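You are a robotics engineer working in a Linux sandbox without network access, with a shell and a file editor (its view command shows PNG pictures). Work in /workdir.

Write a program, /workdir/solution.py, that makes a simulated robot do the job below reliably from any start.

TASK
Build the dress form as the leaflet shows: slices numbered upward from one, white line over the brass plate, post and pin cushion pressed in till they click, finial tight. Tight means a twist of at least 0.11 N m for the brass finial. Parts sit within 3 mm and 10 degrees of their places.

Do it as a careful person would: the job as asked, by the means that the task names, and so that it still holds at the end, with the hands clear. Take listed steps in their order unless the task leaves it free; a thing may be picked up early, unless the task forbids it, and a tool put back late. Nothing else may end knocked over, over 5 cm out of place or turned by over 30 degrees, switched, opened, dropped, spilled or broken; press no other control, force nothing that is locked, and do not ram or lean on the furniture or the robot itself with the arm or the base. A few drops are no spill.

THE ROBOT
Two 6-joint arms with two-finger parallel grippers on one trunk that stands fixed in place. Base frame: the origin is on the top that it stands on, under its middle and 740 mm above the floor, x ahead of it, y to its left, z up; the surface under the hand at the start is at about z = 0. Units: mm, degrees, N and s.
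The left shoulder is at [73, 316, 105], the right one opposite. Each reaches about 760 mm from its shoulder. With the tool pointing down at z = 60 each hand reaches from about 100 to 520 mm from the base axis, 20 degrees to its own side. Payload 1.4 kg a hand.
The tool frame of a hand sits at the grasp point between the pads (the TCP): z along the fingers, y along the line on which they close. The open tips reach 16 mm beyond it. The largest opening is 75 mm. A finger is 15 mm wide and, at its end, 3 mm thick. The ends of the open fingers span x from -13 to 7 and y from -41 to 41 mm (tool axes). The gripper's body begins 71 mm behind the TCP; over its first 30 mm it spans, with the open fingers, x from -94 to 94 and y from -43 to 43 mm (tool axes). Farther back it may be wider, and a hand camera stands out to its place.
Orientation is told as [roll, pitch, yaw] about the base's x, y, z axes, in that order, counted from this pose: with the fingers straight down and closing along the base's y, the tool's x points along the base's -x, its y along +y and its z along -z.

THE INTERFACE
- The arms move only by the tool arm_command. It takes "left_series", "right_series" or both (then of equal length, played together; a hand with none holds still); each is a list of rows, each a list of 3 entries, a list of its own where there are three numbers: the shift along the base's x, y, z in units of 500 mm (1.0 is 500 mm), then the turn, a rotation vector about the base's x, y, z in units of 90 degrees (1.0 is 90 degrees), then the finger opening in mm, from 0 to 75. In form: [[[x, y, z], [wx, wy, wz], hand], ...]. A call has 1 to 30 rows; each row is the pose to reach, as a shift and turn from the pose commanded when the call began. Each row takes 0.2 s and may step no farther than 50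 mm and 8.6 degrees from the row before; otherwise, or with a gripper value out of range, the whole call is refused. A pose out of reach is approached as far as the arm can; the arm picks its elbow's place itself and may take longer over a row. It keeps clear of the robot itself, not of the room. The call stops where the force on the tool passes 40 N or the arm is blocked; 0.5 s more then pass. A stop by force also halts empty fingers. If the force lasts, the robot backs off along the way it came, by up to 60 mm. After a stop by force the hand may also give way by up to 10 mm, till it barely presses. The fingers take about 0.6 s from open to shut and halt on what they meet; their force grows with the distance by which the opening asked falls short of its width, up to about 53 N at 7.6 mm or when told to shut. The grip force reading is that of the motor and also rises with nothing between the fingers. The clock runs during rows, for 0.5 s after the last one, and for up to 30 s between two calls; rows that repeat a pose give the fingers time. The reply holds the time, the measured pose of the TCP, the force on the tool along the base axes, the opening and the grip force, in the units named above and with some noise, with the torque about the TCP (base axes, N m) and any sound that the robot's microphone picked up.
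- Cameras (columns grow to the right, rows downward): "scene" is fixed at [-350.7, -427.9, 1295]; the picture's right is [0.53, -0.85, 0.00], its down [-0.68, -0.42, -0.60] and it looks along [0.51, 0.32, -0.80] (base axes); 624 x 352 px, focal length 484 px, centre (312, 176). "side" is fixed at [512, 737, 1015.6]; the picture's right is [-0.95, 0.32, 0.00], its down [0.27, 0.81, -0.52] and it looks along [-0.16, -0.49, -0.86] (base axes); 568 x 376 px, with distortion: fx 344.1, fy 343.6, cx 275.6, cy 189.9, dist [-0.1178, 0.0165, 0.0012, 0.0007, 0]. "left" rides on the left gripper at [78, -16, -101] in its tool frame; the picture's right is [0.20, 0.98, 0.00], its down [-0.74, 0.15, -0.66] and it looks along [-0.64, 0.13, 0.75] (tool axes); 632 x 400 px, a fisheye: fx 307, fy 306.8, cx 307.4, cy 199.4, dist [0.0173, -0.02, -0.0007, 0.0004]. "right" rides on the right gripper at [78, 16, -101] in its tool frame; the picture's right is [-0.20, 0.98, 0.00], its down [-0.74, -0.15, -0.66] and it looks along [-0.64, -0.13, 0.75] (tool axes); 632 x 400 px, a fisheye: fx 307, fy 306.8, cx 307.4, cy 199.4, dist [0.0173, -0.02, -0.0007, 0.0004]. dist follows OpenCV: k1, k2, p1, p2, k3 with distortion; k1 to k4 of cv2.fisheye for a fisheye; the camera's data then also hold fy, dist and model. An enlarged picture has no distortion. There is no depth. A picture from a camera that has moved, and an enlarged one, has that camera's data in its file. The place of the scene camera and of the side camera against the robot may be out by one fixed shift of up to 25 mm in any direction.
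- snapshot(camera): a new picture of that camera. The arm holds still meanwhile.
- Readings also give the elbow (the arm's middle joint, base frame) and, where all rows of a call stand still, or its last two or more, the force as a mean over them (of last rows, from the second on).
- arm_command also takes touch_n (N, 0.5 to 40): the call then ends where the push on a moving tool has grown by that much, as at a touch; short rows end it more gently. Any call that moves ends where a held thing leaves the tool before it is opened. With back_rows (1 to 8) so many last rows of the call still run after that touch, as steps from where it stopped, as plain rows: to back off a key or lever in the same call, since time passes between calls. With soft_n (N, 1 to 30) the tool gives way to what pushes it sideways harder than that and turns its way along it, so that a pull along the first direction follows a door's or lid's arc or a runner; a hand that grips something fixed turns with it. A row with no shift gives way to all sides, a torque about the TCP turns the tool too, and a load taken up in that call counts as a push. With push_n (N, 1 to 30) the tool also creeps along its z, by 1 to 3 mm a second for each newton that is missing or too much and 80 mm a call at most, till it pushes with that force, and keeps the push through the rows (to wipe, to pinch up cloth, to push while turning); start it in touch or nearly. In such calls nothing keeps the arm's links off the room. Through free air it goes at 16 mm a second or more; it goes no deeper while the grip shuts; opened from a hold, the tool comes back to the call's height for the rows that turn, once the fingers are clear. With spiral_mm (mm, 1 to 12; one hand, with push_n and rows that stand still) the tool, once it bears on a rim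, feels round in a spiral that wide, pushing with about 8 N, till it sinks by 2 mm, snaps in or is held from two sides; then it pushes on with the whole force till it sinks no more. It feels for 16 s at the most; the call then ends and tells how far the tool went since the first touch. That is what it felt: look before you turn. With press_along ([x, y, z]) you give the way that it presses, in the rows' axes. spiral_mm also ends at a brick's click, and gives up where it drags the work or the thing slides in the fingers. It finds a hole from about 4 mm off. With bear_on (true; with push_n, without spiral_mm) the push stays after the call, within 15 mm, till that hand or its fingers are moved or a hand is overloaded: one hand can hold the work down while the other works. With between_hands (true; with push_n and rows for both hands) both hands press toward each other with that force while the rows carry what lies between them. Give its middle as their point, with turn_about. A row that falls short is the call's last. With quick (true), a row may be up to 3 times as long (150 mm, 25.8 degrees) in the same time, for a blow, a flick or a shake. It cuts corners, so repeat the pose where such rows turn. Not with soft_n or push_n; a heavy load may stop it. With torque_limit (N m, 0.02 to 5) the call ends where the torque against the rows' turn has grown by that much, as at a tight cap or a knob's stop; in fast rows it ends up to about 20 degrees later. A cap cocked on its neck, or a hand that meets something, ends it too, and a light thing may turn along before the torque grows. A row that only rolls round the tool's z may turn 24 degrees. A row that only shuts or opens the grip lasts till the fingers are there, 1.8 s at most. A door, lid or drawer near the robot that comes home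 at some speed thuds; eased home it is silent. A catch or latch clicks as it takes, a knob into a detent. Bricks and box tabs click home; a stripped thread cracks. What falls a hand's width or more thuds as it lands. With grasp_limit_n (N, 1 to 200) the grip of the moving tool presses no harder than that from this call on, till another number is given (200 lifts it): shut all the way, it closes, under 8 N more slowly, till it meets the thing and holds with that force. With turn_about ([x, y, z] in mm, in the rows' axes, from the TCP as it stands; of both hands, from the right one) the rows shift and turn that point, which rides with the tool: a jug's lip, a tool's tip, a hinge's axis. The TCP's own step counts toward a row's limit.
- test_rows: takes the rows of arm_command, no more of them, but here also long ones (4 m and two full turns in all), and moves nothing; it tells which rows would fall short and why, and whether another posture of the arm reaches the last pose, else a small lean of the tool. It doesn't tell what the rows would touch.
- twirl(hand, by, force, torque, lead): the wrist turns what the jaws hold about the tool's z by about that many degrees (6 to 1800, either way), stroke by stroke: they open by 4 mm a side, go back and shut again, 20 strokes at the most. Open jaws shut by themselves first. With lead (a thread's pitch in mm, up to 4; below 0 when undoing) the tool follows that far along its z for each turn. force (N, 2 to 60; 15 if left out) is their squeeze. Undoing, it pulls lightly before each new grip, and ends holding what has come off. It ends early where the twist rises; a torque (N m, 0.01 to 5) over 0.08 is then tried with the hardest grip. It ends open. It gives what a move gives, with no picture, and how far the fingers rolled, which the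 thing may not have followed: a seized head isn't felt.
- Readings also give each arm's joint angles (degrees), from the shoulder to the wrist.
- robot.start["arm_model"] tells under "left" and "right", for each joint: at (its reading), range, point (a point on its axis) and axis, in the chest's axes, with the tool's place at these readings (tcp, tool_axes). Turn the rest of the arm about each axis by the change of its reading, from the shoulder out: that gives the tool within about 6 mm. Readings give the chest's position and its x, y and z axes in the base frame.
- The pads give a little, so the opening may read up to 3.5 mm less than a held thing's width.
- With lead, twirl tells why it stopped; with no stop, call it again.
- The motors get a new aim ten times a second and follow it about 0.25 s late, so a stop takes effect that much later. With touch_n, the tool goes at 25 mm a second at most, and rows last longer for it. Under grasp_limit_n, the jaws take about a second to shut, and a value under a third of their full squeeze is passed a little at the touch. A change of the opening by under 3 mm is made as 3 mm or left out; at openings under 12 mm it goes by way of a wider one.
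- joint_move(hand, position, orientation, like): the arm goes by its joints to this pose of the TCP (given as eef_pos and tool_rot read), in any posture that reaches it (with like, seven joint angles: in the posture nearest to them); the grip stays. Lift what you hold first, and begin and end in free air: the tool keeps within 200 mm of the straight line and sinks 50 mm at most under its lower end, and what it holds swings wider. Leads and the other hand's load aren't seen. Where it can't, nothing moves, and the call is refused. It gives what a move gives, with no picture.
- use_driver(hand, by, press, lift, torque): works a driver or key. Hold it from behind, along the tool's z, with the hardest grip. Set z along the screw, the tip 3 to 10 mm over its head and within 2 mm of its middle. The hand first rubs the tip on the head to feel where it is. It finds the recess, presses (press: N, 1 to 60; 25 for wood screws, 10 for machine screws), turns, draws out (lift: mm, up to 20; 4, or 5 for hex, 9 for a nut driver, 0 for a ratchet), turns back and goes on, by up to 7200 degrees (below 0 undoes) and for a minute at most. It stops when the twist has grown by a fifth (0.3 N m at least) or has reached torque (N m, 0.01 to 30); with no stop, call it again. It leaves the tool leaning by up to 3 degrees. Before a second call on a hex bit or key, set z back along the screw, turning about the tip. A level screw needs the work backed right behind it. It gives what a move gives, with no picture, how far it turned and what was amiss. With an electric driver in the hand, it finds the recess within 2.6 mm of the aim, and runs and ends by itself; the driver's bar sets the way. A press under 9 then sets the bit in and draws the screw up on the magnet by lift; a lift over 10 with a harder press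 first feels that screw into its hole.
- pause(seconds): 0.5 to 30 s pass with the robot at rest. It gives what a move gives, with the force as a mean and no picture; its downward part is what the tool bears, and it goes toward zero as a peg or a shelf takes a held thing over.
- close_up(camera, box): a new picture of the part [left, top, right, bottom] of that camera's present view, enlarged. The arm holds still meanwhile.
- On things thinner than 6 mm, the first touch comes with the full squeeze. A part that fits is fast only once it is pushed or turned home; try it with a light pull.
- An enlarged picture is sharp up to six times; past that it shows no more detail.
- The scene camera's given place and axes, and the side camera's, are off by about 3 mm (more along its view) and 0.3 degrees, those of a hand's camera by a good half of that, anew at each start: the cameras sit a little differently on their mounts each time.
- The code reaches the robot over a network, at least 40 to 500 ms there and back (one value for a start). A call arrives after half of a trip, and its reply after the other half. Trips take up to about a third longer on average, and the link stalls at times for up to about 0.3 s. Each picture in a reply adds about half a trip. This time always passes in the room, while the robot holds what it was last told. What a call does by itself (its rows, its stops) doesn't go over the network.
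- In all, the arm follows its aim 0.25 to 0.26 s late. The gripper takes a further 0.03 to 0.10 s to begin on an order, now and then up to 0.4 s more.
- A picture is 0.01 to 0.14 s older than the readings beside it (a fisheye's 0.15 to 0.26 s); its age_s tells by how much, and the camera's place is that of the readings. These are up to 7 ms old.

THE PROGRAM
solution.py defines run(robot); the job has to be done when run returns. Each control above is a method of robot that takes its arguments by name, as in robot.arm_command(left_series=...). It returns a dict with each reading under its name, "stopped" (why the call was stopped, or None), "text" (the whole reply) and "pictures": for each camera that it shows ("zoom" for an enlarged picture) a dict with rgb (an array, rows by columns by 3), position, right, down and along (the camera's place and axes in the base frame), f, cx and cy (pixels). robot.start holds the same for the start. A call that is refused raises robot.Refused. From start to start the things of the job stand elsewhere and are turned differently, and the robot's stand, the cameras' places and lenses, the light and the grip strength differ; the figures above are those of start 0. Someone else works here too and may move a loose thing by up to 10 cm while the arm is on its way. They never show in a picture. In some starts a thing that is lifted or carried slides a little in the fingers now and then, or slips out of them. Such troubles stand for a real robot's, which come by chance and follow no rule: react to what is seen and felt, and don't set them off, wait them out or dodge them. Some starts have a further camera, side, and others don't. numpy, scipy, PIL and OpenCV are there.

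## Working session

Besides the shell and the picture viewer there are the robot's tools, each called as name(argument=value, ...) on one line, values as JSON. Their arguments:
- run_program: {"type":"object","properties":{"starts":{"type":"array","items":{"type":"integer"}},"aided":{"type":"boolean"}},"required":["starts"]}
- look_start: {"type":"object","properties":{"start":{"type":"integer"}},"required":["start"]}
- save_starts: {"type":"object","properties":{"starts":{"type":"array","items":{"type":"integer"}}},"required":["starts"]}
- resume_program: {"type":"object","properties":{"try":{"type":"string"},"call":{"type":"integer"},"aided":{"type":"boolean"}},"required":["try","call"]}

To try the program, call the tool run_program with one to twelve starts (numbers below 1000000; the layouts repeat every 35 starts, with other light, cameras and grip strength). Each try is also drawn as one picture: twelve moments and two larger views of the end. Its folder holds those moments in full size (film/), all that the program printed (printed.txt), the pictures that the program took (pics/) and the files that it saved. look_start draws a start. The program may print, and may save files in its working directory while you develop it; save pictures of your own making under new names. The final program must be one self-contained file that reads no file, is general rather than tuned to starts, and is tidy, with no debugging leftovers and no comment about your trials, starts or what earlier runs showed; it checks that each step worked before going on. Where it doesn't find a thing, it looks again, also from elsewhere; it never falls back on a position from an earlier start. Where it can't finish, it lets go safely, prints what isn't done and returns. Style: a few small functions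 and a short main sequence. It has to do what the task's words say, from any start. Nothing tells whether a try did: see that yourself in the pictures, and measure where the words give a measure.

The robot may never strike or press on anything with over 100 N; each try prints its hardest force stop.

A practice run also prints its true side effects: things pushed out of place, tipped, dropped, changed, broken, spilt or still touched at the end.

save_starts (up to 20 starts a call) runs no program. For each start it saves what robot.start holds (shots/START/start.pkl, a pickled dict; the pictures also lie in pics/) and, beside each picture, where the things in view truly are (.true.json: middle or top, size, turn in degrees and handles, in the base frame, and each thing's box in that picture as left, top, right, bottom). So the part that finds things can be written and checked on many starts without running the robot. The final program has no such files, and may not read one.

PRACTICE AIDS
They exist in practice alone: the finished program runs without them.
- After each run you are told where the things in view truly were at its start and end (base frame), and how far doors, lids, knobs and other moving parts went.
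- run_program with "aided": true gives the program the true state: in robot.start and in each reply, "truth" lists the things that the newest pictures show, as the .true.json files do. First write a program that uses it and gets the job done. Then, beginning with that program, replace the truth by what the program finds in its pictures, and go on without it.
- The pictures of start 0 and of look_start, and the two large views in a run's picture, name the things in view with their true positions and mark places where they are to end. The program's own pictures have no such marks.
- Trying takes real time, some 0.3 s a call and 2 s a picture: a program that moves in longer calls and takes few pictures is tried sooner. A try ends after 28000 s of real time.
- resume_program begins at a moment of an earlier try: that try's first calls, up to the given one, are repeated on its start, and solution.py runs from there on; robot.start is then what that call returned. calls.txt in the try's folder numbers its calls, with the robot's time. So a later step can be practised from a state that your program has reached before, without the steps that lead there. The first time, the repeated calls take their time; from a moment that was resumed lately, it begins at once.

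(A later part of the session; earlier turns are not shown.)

```bash
cd /workdir && ls && wc -l src/*.py && ls runs | tail -20
```

```text
__pycache__
ba.py
build.py
data
dev
devlib.py
e1.py
fitm.py
kin.py
lib.py
meas.py
meas2.py
meas3.py
meas4.py
meas5.py
meas6.py
mock.py
mock2.py
mockall.py
mockdev.py
mont.py
pics
runs
sfm.py
shots
solution.py
src
start0
stats.py
sub.py
t1.py
t2.py
t3.py
t4.py
t5.py
t6.py
t7.py
t8.py
t9.py
t_b.py
t_cov.py
t_f.py
t_fin.py
t_g.py
t_held.py
t_in.py
t_keep.py
t_lf.py
t_ls.py
t_ls2.py
t_ls3.py
t_ls4.py
t_m.py
t_m5.py
t_map.py
t_mem.py
t_nip.py
t_o.py
t_post.py
t_prof.py
t_s.py
t_s2.py
t_side.py
t_survey.py
t_tip.py
t_why.py
t_x.py
t_z.py
tr.sh
truth.py
v
   193 src/a_geom.py
   112 src/b_pic.py
   365 src/c_arm.py
   132 src/d_cal.py
   206 src/e_fit.py
   166 src/f_things.py
    87 src/g_bench.py
   120 src/h_table.py
   166 src/h_ufind.py
   120 src/h_view.py
   343 src/i_handle.py
   474 src/j_job.py
    66 src/k_main.py
  2550 total
033_start18
033_start2
033_start4
033_start7
033_start8
033_start9
034_start7
035_start1
035_start10
035_start11
035_start16
035_start17
035_start18
035_start3
035_start6
035_start7
035_start9
036_start7
037_start7
038_start7
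```

```bash
cd /workdir && cat src/i_handle.py
```

```text
# ---------------------------------------------------------------- taking and leaving things

def pinch(point, azimuth, tilt, depth):
    """The hand's pose that has a point between its pads, with the fingertips at most so far below it."""
    sine, cosine = np.sin(np.radians(tilt)), max(0.1, np.cos(np.radians(tilt)))
    toward_edge = np.clip(tilt / 8, -4, 4) if depth < 8 else 0
    beyond = np.clip((depth - (7 - abs(toward_edge)) * abs(sine)) / cosine, 2, 10)
    return tool(point, azimuth, tilt) @ frame(at=(-toward_edge, 0, beyond - 16))


def hole_pinch(part, azimuth, tilt, side):
    """The hand's pose that has one fingertip's corner in a slice's hole and the other one outside its wall."""
    outward = toward(azimuth + 90 * side)
    bottom, top = (np.max(outline @ outward) for outline in np.split(part.solid, 2))
    ahead, down, _ = HOLE * toward(2 * tilt)
    corner = outward * (HOLE + top + (bottom - top) * down / SLICE) / 2 - ahead * toward(azimuth) + UP * (SLICE - down)
    return tool(corner, azimuth, tilt) @ frame(at=(-7, 0, -16))


def hover(hand, by=60.0):
    """The hand's pose drawn up and back from a grasp."""
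    return shifted(hand, by * unit(UP - hand[..., :3, 2]))


def taper(part, outward):
    """By what angle a slice's wall leans inward on the side that faces a direction."""
    bottom, top = (np.max(outward @ outline.T, -1) for outline in np.split(part.solid, 2))
    return np.degrees(np.arctan2(bottom - top, SLICE))


def wedge(part, grasp):
    """The angle by which a pinch on a slice has to rely on friction."""
    closing = grasp[..., :3, 1]
    outward = closing * np.sign(-inv(grasp)[..., 1, 3:])
    return np.where(by_hole(part, grasp), taper(part, outward), taper(part, closing) + taper(part, -closing)) / 2


def grasps(part):
    """Poses of the hand on a part, in the part's frame."""
    if part.name == "post":
        ways = itertools.product(np.outer(range(110, 171, 15), UP), range(0, 360, 90), [*range(-100, -40, 5), *range(60, 105, 5)])
        return np.array([tool(*way) for way in ways]) @ frame(at=-12 * UP)
    if part.number:
        middle = (part.solid.min(0) + part.solid.max(0)) / 2 * [1, 0, 0]
        ways = itertools.product([middle + UP * (part.waist + up) for up in (0, 3)], range(0, 360, 90), range(-30, 55, 5))
        inner = itertools.product(range(0, 360, 90), range(25, 55, 5), (1, -1))
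        found = np.array([pinch(*way, part.depth) for way in ways] + [hole_pinch(part, *way) for way in inner])
        return found[(width(part, found) < 67) & (wedge(part, found) < np.where(by_hole(part, found), 10, 14))]
    tilts = range(-30, 55, 5) if lean(part.pose) < 45 else range(-180, 180, 10)
    ways = itertools.product([UP * (part.waist + up) for up in (0, 2)], range(0, 360, 15), tilts)
    return np.array([pinch(*way, part.depth) for way in ways])


def by_hole(part, grasp):
    return (np.abs(apply(inv(grasp), UP[None] * SLICE)[..., 0, 1]) > 8.5) & bool(part.number)


def width(part, grasp):
    beside = np.abs(apply(inv(grasp), UP[None] * SLICE)[..., 0, 1])
    return np.where(by_hole(part, grasp), 2 * (beside - HOLE), np.ptp(apply(inv(grasp), part.solid)[..., 1], axis=-1))


def opening(part, grasp):
    return float(min(75, np.max(width(part, grasp) + np.where(by_hole(part, grasp), 7, 12))))


def strain(arm, poses, beyond=9):
    """Grows as poses come near the ends of the arm's joints."""
    return np.nan_to_num((np.clip(1 - leeway(arm.joints_for(poses)) / 15, 0, 1) ** 2).sum(-1), nan=beyond)


def grasp_costs(room, part, hands, choices):
    """How awkward it is to take or leave a part with each of these poses of the hand; inf where it is barred."""
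    margin = np.full(len(hands), -1.0)
    widths = np.round(width(part, choices))
    for size in np.unique(widths):
        same = widths == size
        margin[same] = room.margin(hands[same], opening(part, choices[same]))
        for by in (20, 60):
            same &= margin > 0
            if same.any():
                margin[same] = np.minimum(margin[same], room.margin(hover(hands[same], by), opening(part, choices[same])))
    askew = np.abs(hands[:, 2, 1])
    return np.where(margin > 0, 8 / np.maximum(margin, 1) + strain(room.arm, hands) + strain(room.arm, hover(hands, 70)).clip(0, 2) + 3 * askew ** 2, np.inf)


def preference(part, choices, tilt):
    """Dislike of grasps for leaning otherwise than wished and for pinching a part away from its waist."""
    leaning = np.degrees(np.arctan2(-choices[:, 2, 0], -choices[:, 2, 2]))
    if part.name == "post":
        return np.abs(choices[:, 2, 3] + 12 * choices[:, 2, 2] - part.waist) / 20 + np.abs(np.abs(leaning) - 65) / 20
    shallow = apply(choices, [(7, 0, 16), (-7, 0, 16)])[..., 2].min(1) - part.waist + part.depth
    cost = np.abs(leaning - tilt) / 15 + np.clip(shallow, 0, 3) * (part.depth < 8) + 0.7 * (width(part, choices) > 59)
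    if part.number:
        cost = np.where(by_hole(part, choices), 3 + np.abs(leaning - 42) / 10, cost) + np.maximum(wedge(part, choices), 0) ** 2 / 20
    return cost


def worn(part, choices):
    """Dislike of grasps that are like those that have already failed."""
    return sum(0.7 * (apart(choices, grasp)[1] < 12) for grasp in part.tried)


def look_at(bench, arm, part):
    """Measures a part that lies on the table before the hand."""
    picture, was = arm.close_up(part.middle, part.radius + 12), part.pose
    if part is bench.post:
        guess = Guess(part, was, [picture], (2, 4, 0.6, 0.5, 0.5, 1), flat(part.middle, heading(was[:3, 2])))
    else:
        guess = Guess(part, was, [picture], (5, 5, 1.5, 2, 2, 5 if part.number or lean(was) > 45 else 0.1))
    fit = locate(guess)
    value = merit(bench, part, fit, [picture])
    trace("look", picture, part=part.name, pose=fit.pose, score=value, was=was)
    if value < (0.7 if part.number else 0.45):
        part.lose(part.middle)
        raise Failed(f"the {part.name} is not where it was")
    part.pose = fit.pose


def approach(arm, hand, hole):
    """Takes the open fingers from above to a grasp. Tells if they got there."""
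    if hole:
        for _ in range(3):
            arm.settle(shifted(hand, 9 * UP))
            arm.line(shifted(hand, -2 * UP), step=3, rest=1)
            if abs((inv(hand) @ arm.pose)[1, 3]) < 1.8:
                break
    else:
        arm.settle(hover(hand, 20))
        arm.line(hand, step=6, rest=1)
        if apart(arm.pose, hand)[0] < 4.5:
            arm.settle(hand, within=1, tries=2)
    trace("at", arm, off=(inv(hand) @ arm.pose)[:3, 3])
    return apart(arm.pose, hand)[0] < 4.5


def reach_for(bench, arm, part, grasp, gap):
    """Brings the hand over a part and looks at it from close by. Returns the hand's pose on the part."""
    part.tried.append(grasp)
    arm.grip(gap)
    bench.move(arm, hover(part.pose @ grasp))
    arm.settle(hover(part.pose @ grasp), within=2)
    look_at(bench, arm, part)
    return part.pose @ grasp


def take(bench, arm, part, grasp):
    """Grasps a part and lifts it."""
    hand = reach_for(bench, arm, part, grasp, opening(part, grasp))
    force = 200 if part in (bench.cushion, bench.post, bench.finial) else 20 if by_hole(part, grasp) else 30
    if not (approach(arm, hand, by_hole(part, grasp)) and -6 < arm.grip(0, force) - width(part, grasp) < 3):
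        arm.grip(opening(part, grasp))
        arm.line(hover(hand), rest=1)
        raise Failed(f"the fingers missed the {part.name}")
    trace("gripped", arm, want=width(part, grasp))
    arm.load, arm.held = part, inv(arm.pose) @ part.pose
    arm.held[1, 3] = inv(grasp)[1, 3]
    arm.line(hover(hand), rest=1)
    check_held(arm)


def held_guess(arm, pictures):
    spread = (2.5, 0.7, 2.5, 1.5, 3, 1.5) if arm.load.name != "post" else (4, 0.5, 4, 0.7, 2, 0.7)
    return Guess(arm.load, arm.pose @ arm.held, pictures, spread, arm.pose @ frame(at=UP * 10))


def check_held(arm, picture=None):
    """Measures how the hand holds its load."""
    part, hand = arm.load, arm.pose
    picture = picture or arm.close_up(hand[:3, 3], min(part.radius + 8, 60))
    sideways, most = ((0, 10, -10), 40) if part.number else ((0,), 80)
    fit = locate_widely(held_guess(arm, [picture]), itertools.product(sideways, range(-most, most + 1, 10), sideways), (5, 2, 5, 5, 5, 5))
    trace("held", picture, part=part.name, pose=fit.pose, score=fit.score, was=hand @ arm.held)
    if fit.score < 0.42 or arm.empty:
        raise Failed(f"the {part.name} is not in the fingers as it should be")
    arm.held = inv(hand) @ fit.pose


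def release(arm):
    """Opens the fingers and draws the hand back from what it held."""
    part, hand = arm.load, arm.pose
    part.pose, arm.load = hand @ arm.held, None
    arm.grip(opening(part, inv(arm.held)))
    arm.reckon()
    arm.line(hover(hand), step=10, rest=1)


def put(bench, arm, pose):
    """Sets the load down on the table."""
    part = arm.load
    bench.move(arm, hover(pose @ inv(arm.held)))
    with contextlib.suppress(Failed):
        check_held(arm)
    hand = pose @ inv(arm.held)
    arm.settle(hover(hand, 15), within=1.5)
    arm.line(shifted(hand, -1.5 * UP), step=4, rest=1)
    trace("put", arm, off=(inv(hand) @ arm.pose)[:3, 3])
    release(arm)
    part.pose = pose
    look_at(bench, arm, part)


def put_back(bench, arm):
    """Sets the load down where it came from; if it has turned in the fingers, as nearly level as the hand can."""
    part, room = arm.load, bench.room(arm, arm.load, alone=True)
    poses = turned(part.pose, np.outer(sorted(range(-90, 91, 5), key=abs), (part.pose @ inv(arm.held))[:3, 1]), part.middle)
    poses = shifted(poses, UP * (part.points[:, 2].min() - apply(poses, part.solid)[..., 2:].min(1)))
    hands = poses @ inv(arm.held)
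    put(bench, arm, poses[np.argmax(room.margin([hands, hover(hands)], opening(part, inv(arm.held))).min(0) > 0)])


def berths(bench, part):
    """Poses in which a part may be left on a level, free place, and how much each is disliked."""
    floor, centre = bench.floor, bench.base.pose[:3, 3]
    steps = cv2.morphologyEx(floor.heights, cv2.MORPH_GRADIENT, np.ones((3, 3))) > 2
    level, room = Ground.distances(steps), Ground.distances(bench.things(part).with_solid(oval(1, SWEEP) + centre).heights > 0)
    spots, found = floor.surface[105::10, ::10].reshape(-1, 3), []
    spots = spots[(room.at(spots) > 20) & (norm(spots - bench.builder.foot) < 620)]
    for rest, yaw in itertools.product(part.rests[:1 + (lean(part.pose) > 45)], range(0, 360, 20)):
        stance = grounded(part, frame(rot(UP * yaw) @ rot([0, rest, 0])) @ frame(at=-UP * part.height / 2), Ground())
        points = spots[:, None] + apply(stance, part.solid)
        around = room.at(points).min(1)
        good = (level.at(points).min(1) > 6) & (around > 12)
        found.append((shifted(stance, spots[good]), 40 / np.minimum(around[good], 80) + 2 * bool(rest)))
    poses, dislike = map(np.concatenate, zip(*found))
    dislike += np.abs(norm(poses[:, :3, 3] - bench.builder.foot) - 340) / 150 + norm(poses[:, :3, 3] - part.middle) / 600
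    return poses, dislike


def easiest(arm, part, poses, choices, costs):
    """For each pose of a part, the grasp that suits the arm best on a bare floor: its cost and its index."""
    if len(poses) > 500:
        return map(np.concatenate, zip(*(easiest(arm, part, half, choices, costs) for half in np.array_split(poses, 2))))
    hands = poses[:, None] @ choices
    corners = np.reshape(arm.hand_solids(30)[-4:], (-1, 3))
    lowest = (hands[..., 2, :3] @ corners.T).min(-1) + hands[..., 2, 3]
    fits = (lowest > apply(poses, part.solid)[..., 2].min(1)[:, None]) & (np.abs(hands[..., 2, 1]) < 0.2)
    total = np.full(fits.shape, np.inf)
    total[fits] = strain(arm, hands[fits], np.inf)
    return (total + costs).min(1), (total + costs).argmin(1)


def picks(bench, arm, part, built=False):
    """The easiest grasps by which an arm can take a part, and their costs."""
    choices, room = grasps(part), bench.room(arm, part, alone=True, built=built)
    costs = grasp_costs(room, part, part.pose @ choices, choices) + preference(part, choices, 15) + worn(part, choices)
    best = np.argsort(costs)[:min(40, np.isfinite(costs).sum())]
    return choices[best], costs[best]


def restage(bench, part, wanted, wishes, built=False):
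    """Moves a part to where the building arm can take it by a wanted grasp, or at least toward there."""
    builder, plans, few = bench.builder, [], np.argsort(wishes + bench.rng.uniform(0, 1, len(wishes)))[:100]
    wanted, wishes = wanted[few], wishes[few]
    poses, dislike = berths(bench, part)
    dislike += bench.rng.uniform(0, 0.5, len(poses))
    for arm in bench.arms:
        choices, costs = picks(bench, arm, part, built=False)
        if not len(choices):
            continue
        spins = flat(np.zeros(3), np.add.outer([90, 270], -heading(choices[:, :3, 1])).reshape(-1, 1) * (not part.number))
        choices, costs = np.concatenate([choices] * 2), np.tile(costs, 2)
        near = np.argsort(dislike + np.clip(norm(poses[:, :3, 3] - arm.foot) - 520, 0, None) / 20)[:3000]
        leave, way = easiest(arm, part, poses[near], spins @ choices, costs)
        after, aim = easiest(builder, part, poses[near], wanted, wishes)
        best = np.argsort(dislike[near] + leave + np.minimum(after, 30))[:300]
        ends, way, aim = poses[near[best]] @ spins[way[best]], way[best], aim[best]
        after = wishes[aim] + grasp_costs(bench.room(builder, part, alone=True, built=built), part, poses[near[best]] @ wanted[aim], wanted[aim])
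        total = dislike[near[best]] + costs[way] + np.minimum(after, 30)
        total += grasp_costs(bench.room(arm, part, alone=True), part, ends @ choices[way], choices[way])
        plans.append((total.min(), arm, choices[way[total.argmin()]], ends[total.argmin()]))
    cost, arm, grasp, pose = min(plans, key=lambda plan: plan[0], default=[np.inf] * 4)
    if np.isinf(cost):
        return haul(bench, part)
    trace("restage", arm, part=part.name, to=pose[:3, 3], cost=cost)
    take(bench, arm, part, grasp)
    put(bench, arm, pose)
    part.tried.pop()


def hooks(part, radial):
    """Poses of the shut fingertips in the hole of an upright part, and their costs."""
    azimuth, tilt, spin = np.array(list(itertools.product(radial + np.arange(-90, 91, 10), range(30, 63, 4), (-55, -30, 0, 30, 55)))).T[..., None]
    hands = tool(apply(part.pose, UP * part.height) - 3 * UP, azimuth, tilt, spin) @ frame(at=(-7, 0, -16))
    return hands, (tilt / 10 + np.abs(spin) / 40).ravel()


def nips(part, radial):
    """Pinches that reach far, as the hand is rolled to keep its camera off the table, and their costs."""
    hands, costs, bottom = [], [], np.array([*part.middle[:2], part.points[:, 2].min()])
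    for azimuth, tilt, roll in itertools.product(radial + np.arange(-60, 61, 5), range(40, 67, 2), range(-30, 31, 6)):
        point = bottom + UP * (8 + part.solid[:, 0].max() * abs(np.sin(np.radians(roll))))
        hands.append(turned(pinch(point, azimuth, tilt, 7), roll * toward(azimuth), point))
        costs.append(tilt / 20 + (roll / 10) ** 2)
    return np.array(hands), np.array(costs)


def haul_plans(bench, arm, part, hooked):
    """Ways to bring a part into the open, dragged by its hole or carried just over the table: cost, arm, grasp and shift."""
    (hands, costs), room = (hooks if hooked else nips)(part, heading(part.middle - arm.foot)), bench.room(arm, part, alone=True)
    choices = inv(part.pose) @ hands
    gap, lift = (0, 0) if hooked else (np.median(width(part, choices)) + 5, 15)
    margin = room.margin([hands, hover(hands, 20), hover(hands)], gap, -0.6).min(0)
    costs += 8 / margin + 2 * strain(arm, hands, 2) + worn(part, choices)
    shifts = np.concatenate([length * toward(np.arange(0.0, 360, 10)) for length in (40, 70, 100, 140)])
    track = part.points + shifts[:, None, None] * np.linspace(0, 1, 12)[:, None, None]
    floor, around = bench.footing().at(track), Ground.distances(bench.things(part).heights > 0).at(track).min(2)
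    gains = np.abs(norm(part.middle + shifts - arm.foot) - 380) / 15 + 40 / (5 + around[:, -1]) + np.ptp(floor[:, -1], axis=1) / 4
    passable = (np.diff(floor.mean(2)).max(1) < 0.3 + lift) & (around.min(1) >= np.minimum(around[:, 0], 6))
    shifts[:, 2], plans = np.minimum(floor[:, -1].max(1) - floor[:, 0].max(1), lift), []
    for i in sorted(np.flatnonzero(margin > 0), key=lambda i: costs[i])[:40]:
        astray = hooked * np.abs(wrap(heading(-shifts) - heading(hands[i, :3, 2]))) / 90
        for k in sorted(np.flatnonzero(passable & (astray < 1)), key=lambda k: gains[k] + 3 * astray[k] ** 2)[:6]:
            way = shifted(hands[i], np.outer(np.linspace(0.2, 1, 7), shifts[k]))
            if room.margin([*shifted(way, lift * UP), way[-1], hover(way[-1])], gap, -0.9).min() > 0:
                plans.append((costs[i] + gains[k] + 3 * astray[k] ** 2, arm, choices[i], shifts[k]))
    return plans


def haul(bench, part):
    """Brings a part that cannot be grasped well as it lies to a better place."""
    hooked = lean(part.pose) < 45 and part not in (bench.cushion, bench.finial)
    plans = [plan for arm in bench.arms for plan in haul_plans(bench, arm, part, hooked)]
    if not plans:
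        part.lose(part.middle)
        raise Failed(f"no way to grasp the {part.name}")
    cost, arm, grasp, shift = min(plans, key=lambda plan: plan[0])
    trace("restage", arm, part=part.name + " dragged", to=shift, cost=cost, tilt=lean(part.pose @ grasp @ np.diag([1, -1, -1, 1])), askew=100 * (part.pose @ grasp)[2, 1])
    gap, lift = (0, -6) if hooked else (width(part, grasp) + 6, 18)
    hand = reach_for(bench, arm, part, grasp, gap)
    arm.settle(shifted(hand, 12 * UP), within=1)
    arm.line(hand, step=4, rest=1)
    arm.grip(0, 15)
    trace("hooked", arm, off=(arm.pose - hand)[:3, 3])
    for by in (lift * UP + 8 * unit(shift) * (not hooked), shift + lift * UP, shift + 2 * UP):
        arm.line(shifted(hand, by), step=5, rest=1)
    trace("dragged", arm, off=(arm.pose - hand)[:3, 3])
    arm.grip(gap)
    arm.follow([shifted(hand, shift + 15 * UP), hover(shifted(hand, shift))], rest=1)
    part.lose(part.middle + shift * 0.7)
    seek(bench, part)
```

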